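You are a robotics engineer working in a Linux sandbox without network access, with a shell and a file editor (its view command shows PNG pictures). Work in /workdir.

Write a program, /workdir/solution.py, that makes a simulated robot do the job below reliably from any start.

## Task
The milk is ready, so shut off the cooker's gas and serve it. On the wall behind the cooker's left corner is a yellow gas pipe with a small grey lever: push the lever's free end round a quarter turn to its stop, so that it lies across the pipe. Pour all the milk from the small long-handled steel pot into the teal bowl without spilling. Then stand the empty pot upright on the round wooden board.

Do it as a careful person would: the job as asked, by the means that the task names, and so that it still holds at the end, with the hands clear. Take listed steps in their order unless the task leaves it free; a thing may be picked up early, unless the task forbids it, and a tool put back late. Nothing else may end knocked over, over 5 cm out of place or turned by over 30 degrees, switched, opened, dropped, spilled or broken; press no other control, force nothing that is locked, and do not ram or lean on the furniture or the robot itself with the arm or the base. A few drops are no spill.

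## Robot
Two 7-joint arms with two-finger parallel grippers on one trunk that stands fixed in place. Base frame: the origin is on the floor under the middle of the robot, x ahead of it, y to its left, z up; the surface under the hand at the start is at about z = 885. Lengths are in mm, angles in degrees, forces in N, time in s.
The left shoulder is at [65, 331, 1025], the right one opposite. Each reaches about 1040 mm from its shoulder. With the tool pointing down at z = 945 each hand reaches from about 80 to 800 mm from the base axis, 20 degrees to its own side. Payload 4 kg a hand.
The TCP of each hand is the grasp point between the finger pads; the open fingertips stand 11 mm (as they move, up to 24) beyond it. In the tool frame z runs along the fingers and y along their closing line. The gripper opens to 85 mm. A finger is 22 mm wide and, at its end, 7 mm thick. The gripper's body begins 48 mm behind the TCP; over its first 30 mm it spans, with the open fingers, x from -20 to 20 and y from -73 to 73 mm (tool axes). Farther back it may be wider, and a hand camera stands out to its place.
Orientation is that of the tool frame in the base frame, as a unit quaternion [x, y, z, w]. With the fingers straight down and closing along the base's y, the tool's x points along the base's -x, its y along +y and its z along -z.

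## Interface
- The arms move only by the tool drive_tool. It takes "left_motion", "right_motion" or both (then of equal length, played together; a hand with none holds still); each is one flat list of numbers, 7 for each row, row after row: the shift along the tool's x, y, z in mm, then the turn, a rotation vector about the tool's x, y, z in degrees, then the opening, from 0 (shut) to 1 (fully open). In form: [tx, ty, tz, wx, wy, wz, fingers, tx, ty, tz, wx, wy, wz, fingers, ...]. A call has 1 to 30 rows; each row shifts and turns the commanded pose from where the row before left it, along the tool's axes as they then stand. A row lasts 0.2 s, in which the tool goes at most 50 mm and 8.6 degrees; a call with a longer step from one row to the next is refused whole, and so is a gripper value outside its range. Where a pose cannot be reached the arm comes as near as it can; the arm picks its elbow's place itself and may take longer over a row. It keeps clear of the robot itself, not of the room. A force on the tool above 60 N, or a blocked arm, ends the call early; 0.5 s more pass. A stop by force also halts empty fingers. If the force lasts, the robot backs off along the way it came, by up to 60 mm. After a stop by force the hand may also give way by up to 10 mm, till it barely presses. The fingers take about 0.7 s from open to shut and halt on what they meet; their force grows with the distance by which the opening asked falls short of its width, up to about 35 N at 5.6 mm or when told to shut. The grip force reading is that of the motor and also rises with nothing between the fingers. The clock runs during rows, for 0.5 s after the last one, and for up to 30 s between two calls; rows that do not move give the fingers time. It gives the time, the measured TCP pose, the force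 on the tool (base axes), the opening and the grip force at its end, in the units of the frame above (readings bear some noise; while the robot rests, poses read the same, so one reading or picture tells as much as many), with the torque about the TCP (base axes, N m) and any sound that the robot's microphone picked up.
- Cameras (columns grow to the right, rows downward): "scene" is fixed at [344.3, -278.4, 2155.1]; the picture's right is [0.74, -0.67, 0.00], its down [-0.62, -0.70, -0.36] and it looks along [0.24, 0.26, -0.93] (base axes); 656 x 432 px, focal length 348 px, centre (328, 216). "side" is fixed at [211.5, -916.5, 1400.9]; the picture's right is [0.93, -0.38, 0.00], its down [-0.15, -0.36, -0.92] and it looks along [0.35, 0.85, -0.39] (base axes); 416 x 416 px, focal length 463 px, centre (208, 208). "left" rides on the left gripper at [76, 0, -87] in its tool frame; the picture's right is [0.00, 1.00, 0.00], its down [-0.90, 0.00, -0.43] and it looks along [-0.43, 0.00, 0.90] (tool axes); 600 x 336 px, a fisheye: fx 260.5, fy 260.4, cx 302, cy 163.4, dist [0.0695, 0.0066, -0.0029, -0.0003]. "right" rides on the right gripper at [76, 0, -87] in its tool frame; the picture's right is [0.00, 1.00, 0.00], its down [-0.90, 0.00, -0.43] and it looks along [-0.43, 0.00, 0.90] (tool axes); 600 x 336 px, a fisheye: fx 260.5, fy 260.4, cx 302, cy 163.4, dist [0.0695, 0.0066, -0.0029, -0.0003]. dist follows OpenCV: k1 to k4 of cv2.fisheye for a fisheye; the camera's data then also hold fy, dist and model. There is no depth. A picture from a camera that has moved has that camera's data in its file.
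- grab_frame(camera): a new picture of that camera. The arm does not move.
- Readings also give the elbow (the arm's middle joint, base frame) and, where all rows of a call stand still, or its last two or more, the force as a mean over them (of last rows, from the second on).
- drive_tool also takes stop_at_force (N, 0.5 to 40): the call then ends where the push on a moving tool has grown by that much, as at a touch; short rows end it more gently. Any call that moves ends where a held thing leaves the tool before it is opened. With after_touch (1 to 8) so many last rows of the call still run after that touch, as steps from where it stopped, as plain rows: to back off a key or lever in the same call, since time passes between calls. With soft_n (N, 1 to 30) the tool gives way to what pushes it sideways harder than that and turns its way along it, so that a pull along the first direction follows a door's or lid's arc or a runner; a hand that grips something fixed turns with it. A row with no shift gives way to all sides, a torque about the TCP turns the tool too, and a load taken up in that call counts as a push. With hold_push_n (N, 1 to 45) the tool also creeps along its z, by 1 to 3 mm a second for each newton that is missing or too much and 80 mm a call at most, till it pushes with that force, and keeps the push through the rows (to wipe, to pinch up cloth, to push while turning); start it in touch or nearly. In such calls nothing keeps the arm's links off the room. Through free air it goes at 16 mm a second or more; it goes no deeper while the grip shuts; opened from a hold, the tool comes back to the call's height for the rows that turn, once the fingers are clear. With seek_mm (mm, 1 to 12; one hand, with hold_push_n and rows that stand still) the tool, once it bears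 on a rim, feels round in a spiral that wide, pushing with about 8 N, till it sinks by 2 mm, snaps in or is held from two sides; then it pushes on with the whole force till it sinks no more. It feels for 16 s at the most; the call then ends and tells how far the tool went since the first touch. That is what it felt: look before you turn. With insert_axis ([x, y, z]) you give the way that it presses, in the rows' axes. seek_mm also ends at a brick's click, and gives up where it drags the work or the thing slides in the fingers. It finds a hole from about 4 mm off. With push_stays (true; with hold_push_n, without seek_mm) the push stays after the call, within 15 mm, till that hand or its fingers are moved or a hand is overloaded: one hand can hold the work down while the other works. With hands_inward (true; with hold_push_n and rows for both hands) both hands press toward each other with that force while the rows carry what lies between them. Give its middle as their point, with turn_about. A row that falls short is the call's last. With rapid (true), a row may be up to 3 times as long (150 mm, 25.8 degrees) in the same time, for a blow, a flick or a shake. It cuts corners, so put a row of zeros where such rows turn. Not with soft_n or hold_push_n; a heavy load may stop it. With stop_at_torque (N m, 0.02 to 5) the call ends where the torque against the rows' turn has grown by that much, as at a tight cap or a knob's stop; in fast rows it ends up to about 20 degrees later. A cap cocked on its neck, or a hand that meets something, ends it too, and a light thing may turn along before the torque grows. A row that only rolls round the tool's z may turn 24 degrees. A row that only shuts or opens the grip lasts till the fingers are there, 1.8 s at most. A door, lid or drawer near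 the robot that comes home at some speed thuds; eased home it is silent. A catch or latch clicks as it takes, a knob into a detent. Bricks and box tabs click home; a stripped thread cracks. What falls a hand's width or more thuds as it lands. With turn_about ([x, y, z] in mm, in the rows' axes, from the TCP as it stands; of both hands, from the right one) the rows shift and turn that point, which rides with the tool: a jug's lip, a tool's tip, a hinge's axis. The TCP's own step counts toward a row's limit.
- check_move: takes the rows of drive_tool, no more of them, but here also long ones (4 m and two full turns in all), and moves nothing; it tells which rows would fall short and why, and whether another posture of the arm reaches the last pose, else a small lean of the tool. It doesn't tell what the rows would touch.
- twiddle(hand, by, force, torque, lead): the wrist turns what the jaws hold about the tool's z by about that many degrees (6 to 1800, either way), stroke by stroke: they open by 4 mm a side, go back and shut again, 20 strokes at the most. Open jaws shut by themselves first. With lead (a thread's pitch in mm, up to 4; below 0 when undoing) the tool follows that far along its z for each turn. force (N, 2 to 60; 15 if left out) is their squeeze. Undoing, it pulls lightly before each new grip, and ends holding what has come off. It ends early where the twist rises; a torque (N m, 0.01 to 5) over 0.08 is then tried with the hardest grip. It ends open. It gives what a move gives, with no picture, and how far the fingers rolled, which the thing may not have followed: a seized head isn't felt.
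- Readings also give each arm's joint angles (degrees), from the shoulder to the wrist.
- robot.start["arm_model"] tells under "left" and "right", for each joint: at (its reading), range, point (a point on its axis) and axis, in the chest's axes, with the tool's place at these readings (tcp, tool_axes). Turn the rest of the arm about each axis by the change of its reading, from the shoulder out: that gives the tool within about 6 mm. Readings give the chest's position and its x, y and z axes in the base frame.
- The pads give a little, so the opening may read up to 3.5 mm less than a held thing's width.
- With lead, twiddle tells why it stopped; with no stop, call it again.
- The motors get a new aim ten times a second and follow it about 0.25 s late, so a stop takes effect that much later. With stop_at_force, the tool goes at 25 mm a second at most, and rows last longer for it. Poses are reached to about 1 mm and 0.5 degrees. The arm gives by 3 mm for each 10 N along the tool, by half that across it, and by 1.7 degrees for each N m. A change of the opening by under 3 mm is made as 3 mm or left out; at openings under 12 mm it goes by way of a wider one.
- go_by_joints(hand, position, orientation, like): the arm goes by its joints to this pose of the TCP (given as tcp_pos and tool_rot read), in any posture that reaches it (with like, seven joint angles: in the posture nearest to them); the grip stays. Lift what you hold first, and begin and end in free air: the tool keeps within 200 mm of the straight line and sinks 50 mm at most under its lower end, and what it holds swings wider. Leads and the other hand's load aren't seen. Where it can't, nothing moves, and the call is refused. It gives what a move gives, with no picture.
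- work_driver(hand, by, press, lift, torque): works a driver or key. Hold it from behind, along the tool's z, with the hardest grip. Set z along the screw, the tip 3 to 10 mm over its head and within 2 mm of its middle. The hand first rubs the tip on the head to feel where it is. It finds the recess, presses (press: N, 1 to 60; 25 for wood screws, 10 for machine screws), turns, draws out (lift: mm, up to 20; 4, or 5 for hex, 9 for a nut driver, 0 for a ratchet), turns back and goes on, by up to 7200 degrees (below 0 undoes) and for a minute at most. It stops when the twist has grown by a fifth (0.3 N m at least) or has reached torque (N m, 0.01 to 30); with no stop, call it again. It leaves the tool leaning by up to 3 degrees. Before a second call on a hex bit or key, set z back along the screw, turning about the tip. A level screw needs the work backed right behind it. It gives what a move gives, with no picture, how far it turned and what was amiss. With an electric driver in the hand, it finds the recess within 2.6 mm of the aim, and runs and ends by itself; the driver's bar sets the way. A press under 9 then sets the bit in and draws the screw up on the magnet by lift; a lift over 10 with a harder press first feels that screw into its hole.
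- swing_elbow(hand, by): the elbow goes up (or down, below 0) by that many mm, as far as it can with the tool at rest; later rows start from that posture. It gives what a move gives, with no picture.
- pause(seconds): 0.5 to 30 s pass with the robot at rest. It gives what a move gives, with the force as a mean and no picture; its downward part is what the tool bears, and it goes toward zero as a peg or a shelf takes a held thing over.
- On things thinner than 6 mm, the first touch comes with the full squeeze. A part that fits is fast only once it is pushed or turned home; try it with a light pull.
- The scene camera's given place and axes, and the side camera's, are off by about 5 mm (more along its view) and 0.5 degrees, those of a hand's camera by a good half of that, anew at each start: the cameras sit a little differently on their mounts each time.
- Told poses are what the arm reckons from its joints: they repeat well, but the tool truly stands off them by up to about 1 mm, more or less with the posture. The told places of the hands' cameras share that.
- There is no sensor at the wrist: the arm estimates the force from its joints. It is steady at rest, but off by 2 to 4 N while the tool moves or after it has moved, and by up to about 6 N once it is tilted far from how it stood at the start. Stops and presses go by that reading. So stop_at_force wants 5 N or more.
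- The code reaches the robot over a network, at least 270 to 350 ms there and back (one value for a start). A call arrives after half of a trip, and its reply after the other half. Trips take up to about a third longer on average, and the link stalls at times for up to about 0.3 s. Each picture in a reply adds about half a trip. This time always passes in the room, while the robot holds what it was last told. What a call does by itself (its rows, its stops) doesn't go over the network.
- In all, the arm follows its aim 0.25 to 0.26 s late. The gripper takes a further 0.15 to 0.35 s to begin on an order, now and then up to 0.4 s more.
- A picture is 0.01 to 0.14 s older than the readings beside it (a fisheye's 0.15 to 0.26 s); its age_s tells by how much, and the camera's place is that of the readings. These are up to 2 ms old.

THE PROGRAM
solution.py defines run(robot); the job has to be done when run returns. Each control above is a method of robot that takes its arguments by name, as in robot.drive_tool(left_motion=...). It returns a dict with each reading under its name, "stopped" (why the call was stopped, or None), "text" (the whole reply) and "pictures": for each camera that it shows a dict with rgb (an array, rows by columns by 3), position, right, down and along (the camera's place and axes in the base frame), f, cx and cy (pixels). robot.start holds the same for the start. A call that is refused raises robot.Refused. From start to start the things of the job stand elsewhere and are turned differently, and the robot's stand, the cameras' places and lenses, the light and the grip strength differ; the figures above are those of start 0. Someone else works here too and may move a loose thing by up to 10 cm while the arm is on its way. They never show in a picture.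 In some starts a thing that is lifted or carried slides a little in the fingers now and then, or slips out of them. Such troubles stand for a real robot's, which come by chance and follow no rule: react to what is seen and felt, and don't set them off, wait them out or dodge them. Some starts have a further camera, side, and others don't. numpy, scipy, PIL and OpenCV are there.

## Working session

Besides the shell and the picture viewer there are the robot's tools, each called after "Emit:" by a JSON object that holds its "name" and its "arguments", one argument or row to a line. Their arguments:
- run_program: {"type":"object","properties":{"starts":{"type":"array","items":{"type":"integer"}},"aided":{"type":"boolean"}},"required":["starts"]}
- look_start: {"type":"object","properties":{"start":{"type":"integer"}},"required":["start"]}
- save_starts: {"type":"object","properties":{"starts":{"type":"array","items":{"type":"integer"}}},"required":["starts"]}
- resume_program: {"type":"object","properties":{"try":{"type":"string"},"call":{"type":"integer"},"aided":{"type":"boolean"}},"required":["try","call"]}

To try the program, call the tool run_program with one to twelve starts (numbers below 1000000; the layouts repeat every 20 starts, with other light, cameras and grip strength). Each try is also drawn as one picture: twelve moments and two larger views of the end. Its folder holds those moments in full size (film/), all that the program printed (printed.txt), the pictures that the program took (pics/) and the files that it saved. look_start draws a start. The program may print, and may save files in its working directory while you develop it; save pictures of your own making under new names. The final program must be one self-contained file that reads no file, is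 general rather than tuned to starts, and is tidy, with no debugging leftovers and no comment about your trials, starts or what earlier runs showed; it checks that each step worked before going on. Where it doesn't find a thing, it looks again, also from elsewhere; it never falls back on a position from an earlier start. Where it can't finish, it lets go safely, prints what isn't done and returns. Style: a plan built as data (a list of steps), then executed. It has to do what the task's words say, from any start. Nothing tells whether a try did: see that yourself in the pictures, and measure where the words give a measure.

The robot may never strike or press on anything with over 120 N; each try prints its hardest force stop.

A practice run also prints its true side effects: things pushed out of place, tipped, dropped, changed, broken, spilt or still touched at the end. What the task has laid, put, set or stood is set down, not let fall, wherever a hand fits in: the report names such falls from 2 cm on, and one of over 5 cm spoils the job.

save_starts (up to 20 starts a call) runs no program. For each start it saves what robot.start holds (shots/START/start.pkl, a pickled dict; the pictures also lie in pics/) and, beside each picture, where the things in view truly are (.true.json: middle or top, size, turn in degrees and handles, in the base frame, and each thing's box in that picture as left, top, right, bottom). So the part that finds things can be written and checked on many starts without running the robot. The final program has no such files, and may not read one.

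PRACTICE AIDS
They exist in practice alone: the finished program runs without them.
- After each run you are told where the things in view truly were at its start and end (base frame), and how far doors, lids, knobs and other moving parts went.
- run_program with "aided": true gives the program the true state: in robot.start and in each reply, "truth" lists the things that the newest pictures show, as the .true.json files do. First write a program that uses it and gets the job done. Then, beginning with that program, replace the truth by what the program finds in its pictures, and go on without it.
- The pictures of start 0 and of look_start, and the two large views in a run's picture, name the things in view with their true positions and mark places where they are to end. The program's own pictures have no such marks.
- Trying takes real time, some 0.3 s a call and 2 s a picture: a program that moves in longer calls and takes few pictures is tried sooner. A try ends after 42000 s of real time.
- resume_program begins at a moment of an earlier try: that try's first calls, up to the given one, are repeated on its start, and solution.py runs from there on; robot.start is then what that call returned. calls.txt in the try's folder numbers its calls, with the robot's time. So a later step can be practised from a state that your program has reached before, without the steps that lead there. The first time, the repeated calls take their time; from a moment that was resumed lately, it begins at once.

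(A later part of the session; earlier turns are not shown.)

View /workdir/out/o.png

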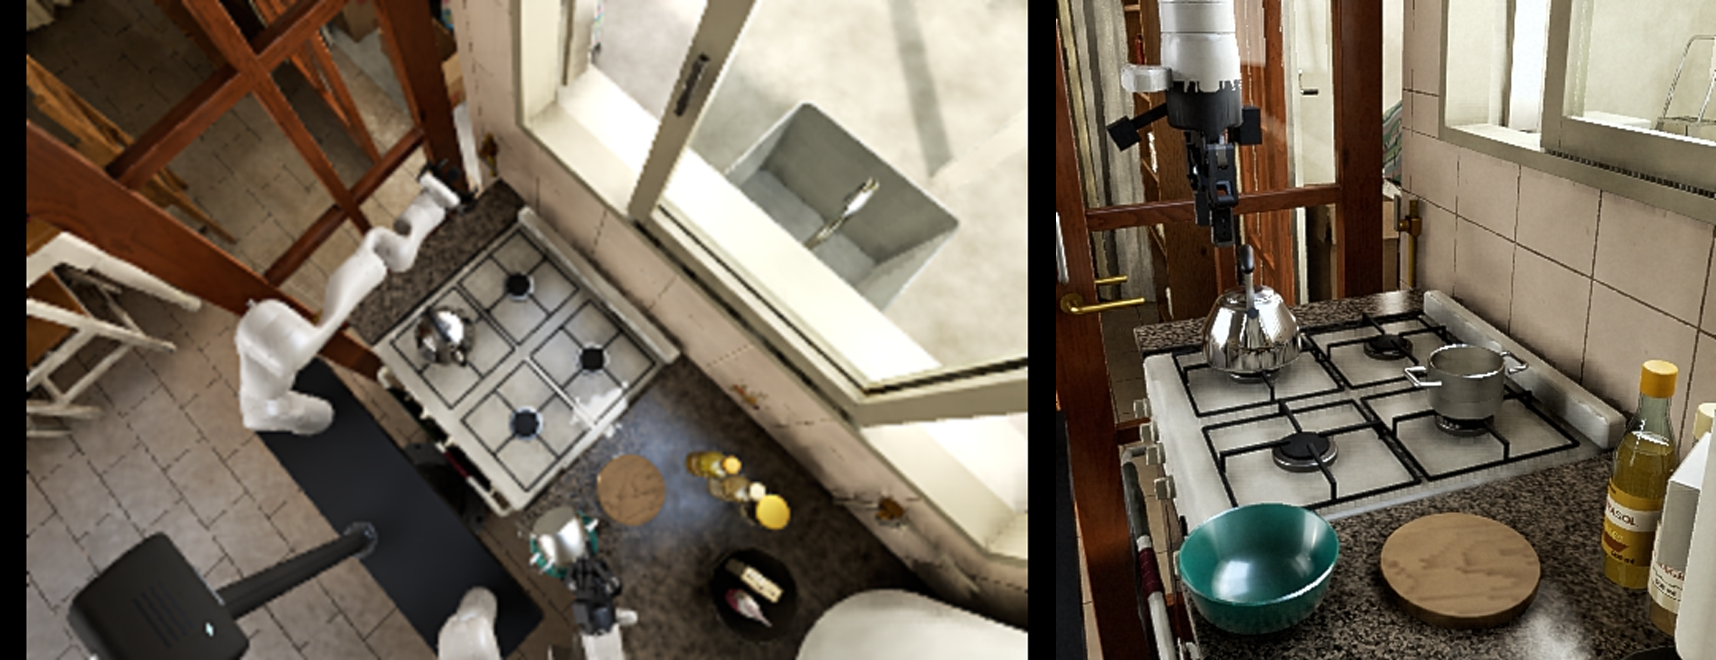

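```bash
cd /workdir; ls; ls dev
```

```text
dev
out
pics
runs
shots
solution.py
start0
build.sh
common.py
devlog.py
dv.py
e1.py
e2.py
e3.py
e4.py
e5.py
e6.py
e7.py
e8.py
exp.sh
holds.sh
kin.py
lk.py
mk_pots.py
mk_sets.py
mock.py
old4
p1_geometry.py
p2_arms.py
p3_vision.py
p3b_finders.py
p4_body.py
p5_job.py
resume.sh
room_probe.py
scores.sh
t_23.py
t_a.py
t_b.py
t_dbg.py
t_e4.py
t_f1.py
t_f2.py
t_f3.py
t_f4.py
t_f5.py
t_f6.py
t_f7.py
t_f8.py
t_g.py
t_hob.py
t_hob2.py
t_hold.py
t_ik.py
t_lean.py
t_ov.py
t_plan.py
t_pot.py
t_pot2.py
t_pour.py
t_valveplan.py
v_diff.py
v_end.py
v_exp.py
v_film.py
v_looks.py
v_ortho.py
v_pour.py
```

```bash
cd /workdir; cat dev/p1_geometry.py; cat dev/p2_arms.py
```

```text
"""Shut the cooker's gas valve, pour the milk into the teal bowl and stand the pot on the board.

The left hand pushes the lever; the right hand carries the pot by its rim. Lengths are in mm, angles in
degrees, and poses are 4 x 4 matrices in the robot's base frame unless a name says otherwise.
"""
from collections import namedtuple

import cv2
import numpy as np
from scipy import ndimage
from scipy.optimize import least_squares, minimize
from scipy.spatial.transform import Rotation

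X, Y, Z = np.eye(3)
RANDOM = np.random.default_rng(0)


class Trouble(Exception):
    """A step did not work."""


# ---------------------------------------------------------------- geometry

def shift(x=0.0, y=0.0, z=0.0):
    pose = np.eye(4)
    pose[:3, 3] = x, y, z
    return pose


def turn(axis, degrees):
    pose = np.eye(4)
    pose[:3, :3] = Rotation.from_rotvec(np.multiply(axis, degrees), degrees=True).as_matrix()
    return pose


def place(pose, points):
    return np.asarray(points, float) @ np.swapaxes(pose[..., :3, :3], -1, -2) + (
        pose[..., None, :3, 3] if np.ndim(points) > 1 else pose[..., :3, 3])


def heading_of(pose):
    return np.degrees(np.arctan2(pose[1, 0] - pose[0, 1], pose[0, 0] + pose[1, 1]))


def tilt_of(pose):
    return np.degrees(np.arccos(np.clip(pose[2, 2], -1, 1)))


def upright(pose, z):
    return shift(*pose[:2, 3], z) @ turn(Z, heading_of(pose))


def apart(a, b):
    return np.linalg.norm(a[..., :3, 3] - b[..., :3, 3], axis=-1)


def pointing(heading, dip):
    """Tool whose fingers point along a heading and dip below level, with the camera on top."""
    return turn(Z, heading) @ turn(Y, dip + 90) @ turn(Z, 180)


def twist_between(a, b):
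    return Rotation.from_matrix(np.swapaxes(a[..., :3, :3], -1, -2) @ b[..., :3, :3]).as_rotvec(degrees=True)


def blend(a, b, share):
    """The pose a share of the way from a to b; either may be a stack of poses."""
    pose = a + (b - a) * share
    pose[..., :3, :3] = a[..., :3, :3] @ Rotation.from_rotvec(twist_between(a, b) * share, degrees=True).as_matrix()
    return pose


def steps_between(a, b, step, swing):
    angle = np.linalg.norm(twist_between(a, b), axis=-1).max()
    return max(1, int(np.ceil(max(apart(a, b).max() / step, angle / swing))))


def ring(radius, z, count):
    angles = np.linspace(0, 2 * np.pi, count, endpoint=False)
    return np.column_stack([radius * np.cos(angles), radius * np.sin(angles), np.full(count, z)])


def distances(a, b):
    square = (a * a).sum(-1)[..., None] + (b * b).sum(-1)[..., None, :] - 2 * a @ np.swapaxes(b, -1, -2)
    return np.sqrt(np.maximum(square, 0))


class Box:
    def __init__(self, low, high, frame=np.eye(4)):
        self.half = np.subtract(high, low) / 2
        self.inverse = np.linalg.inv(frame @ shift(*(low + self.half)))

    def distance(self, points):
        excess = np.abs(place(self.inverse, points)) - self.half
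        return np.linalg.norm(np.maximum(excess, 0), axis=-1) + np.minimum(excess.max(-1), 0)


class Post:
    """An upright cylinder that stands on the x-y plane."""

    def __init__(self, centre, radius, top):
        self.centre, self.radius, self.top = np.array(centre[:2]), radius, top

    def distance(self, points):
        out = np.linalg.norm(points[..., :2] - self.centre, axis=-1) - self.radius
        over = np.maximum(points[..., 2] - self.top, -points[..., 2])
        return np.hypot(np.maximum(out, 0), np.maximum(over, 0)) + np.minimum(np.maximum(out, over), 0)


# ---------------------------------------------------------------- shapes of the things

COUNTER_Z, GRATE_Z = 890.0, 915.0
BOWL_RADIUS, BOWL_TOP = 72.5, COUNTER_Z + 63
BOARD_RADIUS, BOARD_TOP = 80.0, COUNTER_Z + 16

# The pot's frame lies in the middle of its foot, with x along the handles.
POT_RADIUS, POT_HEIGHT = 52.0, 65.0
HANDLE_Z, HANDLE_WIDTH, HANDLE_END = 54.0, 55.0, 86.0
POT_HULL = np.vstack([ring(POT_RADIUS, 0, 12), ring(POT_RADIUS, POT_HEIGHT, 12),
                      [[x * HANDLE_END, y * HANDLE_WIDTH / 2, HANDLE_Z] for x in (-1, 1) for y in (-1, 1)]])
POT_PARTS = [Post((0, 0), POT_RADIUS, POT_HEIGHT),
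             Box((-HANDLE_END, -HANDLE_WIDTH / 2, HANDLE_Z - 3), (HANDLE_END, HANDLE_WIDTH / 2, HANDLE_Z + 3))]

# The valve's frame lies on its pivot, with x into the wall; the lever shuts from up (0) toward -y (90).
LEVER_X, LEVER_WIDTH, LEVER_LENGTH = -24.0, 14.0, 65.0

# The kitchen's frame lies on the floor under the middle of the cooker's grates, with x toward the wall.
VALVE_IN_KITCHEN = shift(276, 415, 1020)
DOOR_IN_KITCHEN = shift(268, 546, 0) @ turn(Z, 6)


def furniture(kitchen):
    fixed = [((290, -1600, 0), (700, 527, 2600)),        # wall
             ((-295, -1600, 0), (290, 407, COUNTER_Z)),  # counter
             ((-348, -278, 0), (290, 285, GRATE_Z)),     # cooker with its knobs and rail
             ((240, -278, 0), (290, 285, 945)),          # its back ledge
             ((-138, 37, 900), (-88, 217, 1093)),        # kettle's spout and handle
             ((-130, -850, 890), (210, -640, 1010)),     # room for the basket
             ((-143, -1300, 1000), (290, -753, 2600)),   # boiler
             ((-2000, 1100, 0), (700, 2000, 2600)),      # chairs and the other door leaf
             ((-2000, -2000, 2250), (700, 2000, 2600))]  # ceiling
    door = [((-697, -22, 0), (0, 22, 2100)), ((-680, -85, 900), (-505, 85, 960)), ((-665, -70, 960), (-635, 70, 1110))]
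    kettle = Post(place(kitchen, np.array([-113, 148, 0])), 82, 1025)
    return [Box(*box, kitchen) for box in fixed] + [Box(*box, kitchen @ DOOR_IN_KITCHEN) for box in door] + [kettle]


def bottles(kitchen, board):
    """The room behind the board, where the bottles stand."""
    front = np.clip(place(np.linalg.inv(kitchen), board)[0] + 110, 50, 250)
    return Box((front, -700, COUNTER_Z), (290, -445, 1125), kitchen)


# ---------------------------------------------------------------- arm model and path planning

TRUNK = [Box((-95, -470, 600), (160, 470, 742)), Box((-100, -42, 740), (-15, 42, 1500)),
         Box((-95, -125, 1400), (105, 125, 1620))]
SHOULDERS = [Post((60, 330), 55, 1075), Post((60, -330), 55, 1075)]

# Balls that cover the arm: (share of the link, radius), and for the hand (x, y, z, radius) in the tool's frame.
UPPER_ARM = np.array([[0.3, 55], [0.45, 52], [0.6, 52], [0.73, 55], [0.86, 62], [1.0, 72]])
FOREARM = np.array([[0.2, 60], [0.4, 50], [0.6, 48], [0.8, 54], [1.0, 60]])
HAND = np.array([[0, 0, -250, 50], [0, 0, -200, 48], [0, 0, -155, 48], [0, 0, -110, 46], [58, -25, -165, 28],
                 [58, 25, -165, 28], [76, 0, -92, 30], [-50, 0, -105, 28], [0, -45, -68, 30], [0, 45, -68, 30],
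                 [0, -40, -30, 20], [0, 40, -30, 20], [0, 0, -5, 14]], float)
JOINT_WEIGHT = np.array([1, 1.3, 0.9, 1, 0.6, 0.6, 0.35])
JOINT_SPARE = np.array([42, 35, 42, 20, 42, 25, 42])
LONGEST_LEG = 22.0  # go_by_joints keeps to the posture asked for only over short legs


class Arm:
    """Kinematics of one arm, for stacks of postures."""

    def __init__(self, start, side):
        model = start["arm_model"][side]
        chest, chest_axes = np.array(start["chest position"]), np.array(start["chest axes"])
        self.rest = np.array(model["at"])
        self.low, self.high = np.array(model["range"]).T
        self.points = chest + np.array(model["point"]) @ chest_axes
        self.axes = np.array(model["axis"]) @ chest_axes
        self.axes /= np.linalg.norm(self.axes, axis=1, keepdims=True)
        self.tool = shift(*(chest + np.array(model["tcp"]) @ chest_axes))
        self.tool[:3, :3] = Rotation.from_matrix((np.array(model["tool_axes"]) @ chest_axes).T).as_matrix()

    def chain(self, q):
        """Points and axes of the joints, and the tool's pose."""
        q = np.atleast_2d(q)
        moved, points, axes = np.tile(np.eye(4), (len(q), 1, 1)), [], []
        for angle, point, axis in zip(np.radians(q - self.rest).T[..., None, None], self.points, self.axes):
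            points.append(place(moved, point))
            axes.append(moved[:, :3, :3] @ axis)
            cross = np.cross(np.eye(3), axis)
            moved[:, :3, :3] = moved[:, :3, :3] @ (np.eye(3) + np.sin(angle) * cross + (1 - np.cos(angle)) * (cross @ cross))
            moved[:, :3, 3] = points[-1] - moved[:, :3, :3] @ point
        return np.stack(points, 1), np.stack(axes, 1), moved @ self.tool

    def solve(self, pose, q, rounds):
        """Least-motion inverse kinematics from the postures q, and which of them arrived."""
        for _ in range(rounds):
            points, axes, tool = self.chain(q)
            spin = Rotation.from_matrix(pose[..., :3, :3] @ tool[:, :3, :3].transpose(0, 2, 1)).as_rotvec()
            miss = np.hstack([pose[..., :3, 3] - tool[:, :3, 3], 200 * spin])
            jacobian = np.concatenate([np.cross(axes, tool[:, None, :3, 3] - points), 200 * axes], 2)
            step = (jacobian @ np.linalg.solve(jacobian.transpose(0, 2, 1) @ jacobian + 100 * np.eye(6), miss[..., None]))[..., 0]
            step *= np.minimum(1, 0.4 / (np.abs(step).max(1, keepdims=True) + 1e-9))
            q = np.clip(q + np.degrees(step), self.low + 4, self.high - 4)
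        return q, np.linalg.norm(miss, axis=1) < 1.5

    def balls(self, q, hand=HAND):
        points, _, tool = self.chain(q)
        shoulder, elbow, wrist = points[:, 1:2], points[:, 3:4], points[:, 5:6]
        centres = [shoulder + (elbow - shoulder) * UPPER_ARM[:, :1], elbow + (wrist - elbow) * FOREARM[:, :1],
                   place(tool, hand[:, :3])]
        return np.concatenate(centres, 1), np.r_[UPPER_ARM[:, 1], FOREARM[:, 1], hand[:, 3]]


def joint_line(a, b, step=2.0):
    return np.linspace(a, b, int(np.abs(b - a).max() / step) + 2)


class Planner:
    """Keeps one arm, and what it carries, clear of the room and of the rest of the robot."""

    def __init__(self, arm, obstacles, other_arm, load=()):
        self.arm, self.obstacles, self.other_arm = arm, obstacles + TRUNK, other_arm
        self.hand = np.vstack([HAND] + [[*point, 0] for point in load])

    def gaps(self, q):
        """Free room round each ball of each posture."""
        centres, radii = self.arm.balls(q, self.hand)
        upper, hand = len(UPPER_ARM) - 1, len(UPPER_ARM) + len(FOREARM) + 1
        gap = np.min([thing.distance(centres) for thing in self.obstacles], 0)
        gap = np.minimum(gap, (distances(centres, self.other_arm[0]) - self.other_arm[1]).min(-1))
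        for shoulder in SHOULDERS:
            gap[:, upper:] = np.minimum(gap[:, upper:], shoulder.distance(centres[:, upper:]))
        gap[:, hand:] = np.minimum(gap[:, hand:], (distances(centres[:, hand:], centres[:, :upper]) - radii[:upper]).min(-1))
        return gap - radii

    def clearance(self, q):
        return self.gaps(q).min(1)

    def rehearse(self, q, ways):
        """Follow each way (a list of poses) from its posture as drive_tool would: its cost and last posture."""
        ways, last = np.asarray(ways), self.arm.chain(q)[2]
        arrived, tightest, spare, motion = True, np.inf, np.inf, 0
        for pose in np.swapaxes(ways, 0, 1):
            count = steps_between(last, pose, 30, 7)
            for k in range(1, count + 1):
                before = q
                q, there = self.arm.solve(blend(last, pose, k / count), q, 4)
                arrived = arrived & there
                tightest = np.minimum(tightest, self.gaps(q))
                spare = np.minimum(spare, np.minimum(q - self.arm.low, self.arm.high - q))
                motion = motion + np.abs(q - before).max(1)
            last = pose
        arm_and_hand = len(UPPER_ARM) + len(FOREARM) + len(HAND)
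        comfort = np.where(np.arange(tightest.shape[1]) < arm_and_hand, 75, 30)
        cost = (np.maximum(comfort - tightest, 0) ** 2).sum(1) / 10 + (np.maximum(JOINT_SPARE - spare, 0) ** 2).sum(1) / 3
        safe = arrived & (tightest[:, :arm_and_hand].min(1) > 3) & (tightest.min(1) > -8)
        return np.where(safe, cost + motion, np.inf), q

    def entries(self, way, now):
        """The best few postures from which to follow a way: their costs, and the first and last postures."""
        q, arrived = self.arm.solve(way[0], RANDOM.uniform(self.arm.low, self.arm.high, (200, 7)) * 0.8, 50)
        q = q[arrived & (self.clearance(q) > 0)]
        if not len(q):
            return []
        q = q[np.unique(np.round(q[:, :3] / 12), axis=0, return_index=True)[1]]
        cost, last = self.rehearse(q, [way])
        cost += 0.4 * np.linalg.norm((q - now) * JOINT_WEIGHT, axis=1)
        return [(cost[k], q[k], last[k]) for k in np.argsort(cost)[:16] if np.isfinite(cost[k])]

    def crowding(self, q, comfort):
        probes = np.atleast_2d(q)[:, None] + np.vstack([np.zeros(7), 0.2 * np.eye(7)])
        crowd = (np.maximum(comfort - self.gaps(probes.reshape(-1, 7)), 0) ** 3).sum(1).reshape(-1, 8) / 400
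        return crowd[:, 0].sum(), (crowd[:, 1:] - crowd[:, :1]) / 0.2

    def escape(self, q, wanted=45.0):
        """A nearby posture that has backed straight away from whatever is close."""
        for _ in range(40):
            if self.clearance(q)[0] >= wanted:
                break
            slope = self.crowding(q, wanted + 10)[1][0] / JOINT_WEIGHT ** 2
            q = np.clip(q - 0.5 * slope / np.abs(slope).max(), self.arm.low + 1, self.arm.high - 1)
        return q

    def search(self, a, b, margin):
        """A free path of postures from a to b, by two random trees that grow toward each other."""
        def free_part(p, q):
            line = joint_line(p, q)
            return line[:np.argmin(np.r_[self.clearance(line) >= margin, False])]

        def grow(tree, goal, reach):
            branch = min(tree, key=lambda path: np.sum(((path[-1] - goal) * JOINT_WEIGHT) ** 2))
            part = free_part(branch[-1], branch[-1] + (goal - branch[-1]) * min(1, reach / (np.abs(goal - branch[-1]).max() + 1e-9)))
            if len(part) > 1:
                tree.append(branch + [part[-1]])
            return tree[-1][-1]

        trees = [[a]], [[b]]
        for k in range(3000):
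            new = grow(trees[k % 2], RANDOM.uniform(self.arm.low + 15, self.arm.high - 15), 40)
            if np.allclose(grow(trees[1 - k % 2], new, 400), new):
                break
        else:
            raise Trouble("there is no free way for the arm")
        path = trees[0][-1] + trees[1][-1][-2::-1]
        for _ in range(80):
            path = np.vstack([joint_line(p, q, 6)[:-1] for p, q in zip(path, path[1:])] + [b])
            i, j = np.sort(RANDOM.choice(len(path), 2, replace=False))
            part = free_part(path[i], path[j])
            if len(part) and np.allclose(part[-1], path[j]):
                path = np.vstack([path[:i + 1], path[j:]])
        return path

    def relax(self, path, count=36):
        """Pull a path taut while pushing it away from obstacles."""
        run = np.r_[0, np.cumsum(np.linalg.norm(np.diff(path, axis=0) * JOINT_WEIGHT, axis=1))]
        even = np.column_stack([np.interp(np.linspace(0, run[-1], count), run, joint) for joint in path.T])

        def cost(inner):
            crowd, slope = self.crowding(inner.reshape(-1, 7), 75)
            step = np.diff(np.vstack([path[0], inner.reshape(-1, 7), path[-1]]), axis=0) * JOINT_WEIGHT
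            return crowd + 2 * (step ** 2).sum(), (slope + 4 * (step[:-1] - step[1:]) * JOINT_WEIGHT).ravel()

        bounds = list(zip(self.arm.low + 4, self.arm.high - 4)) * (count - 2)
        inner = minimize(cost, even[1:-1].ravel(), jac=True, method="L-BFGS-B", bounds=bounds, options={"maxiter": 80}).x
        return np.vstack([path[0], inner.reshape(-1, 7), path[-1]])

    def corners(self, path):
        """The postures of a path that join it in short legs and keep its clearance."""
        path = np.vstack([joint_line(p, q, 4)[:-1] for p, q in zip(path, path[1:])] + [path[-1]])
        gap, found, i = self.clearance(path), [], 0
        while i < len(path) - 1:
            for j in range(len(path) - 1, i, -1):
                short = np.abs(path[j] - path[i]).max() <= LONGEST_LEG
                if short and self.clearance(joint_line(path[i], path[j])).min() > min(gap[i:j + 1].min(), 55) - 4:
                    break
            found.append(path[j])
            i = j
        return found

    def route(self, a, b):
        """Postures that lead from a to b."""
        def worst(path):
            return min(self.clearance(joint_line(p, q)).min() for p, q in zip(path, path[1:]))

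        if worst([a, b]) >= min(50, self.clearance(np.array([a, b])).min() - 1):
            return self.corners([a, b])
        ends = np.array([self.escape(a), self.escape(b)])
        rough = self.search(*ends, min(28, self.clearance(ends).min() - 2))
        return self.corners([a, *max(self.relax(rough), rough, key=worst), b])
```

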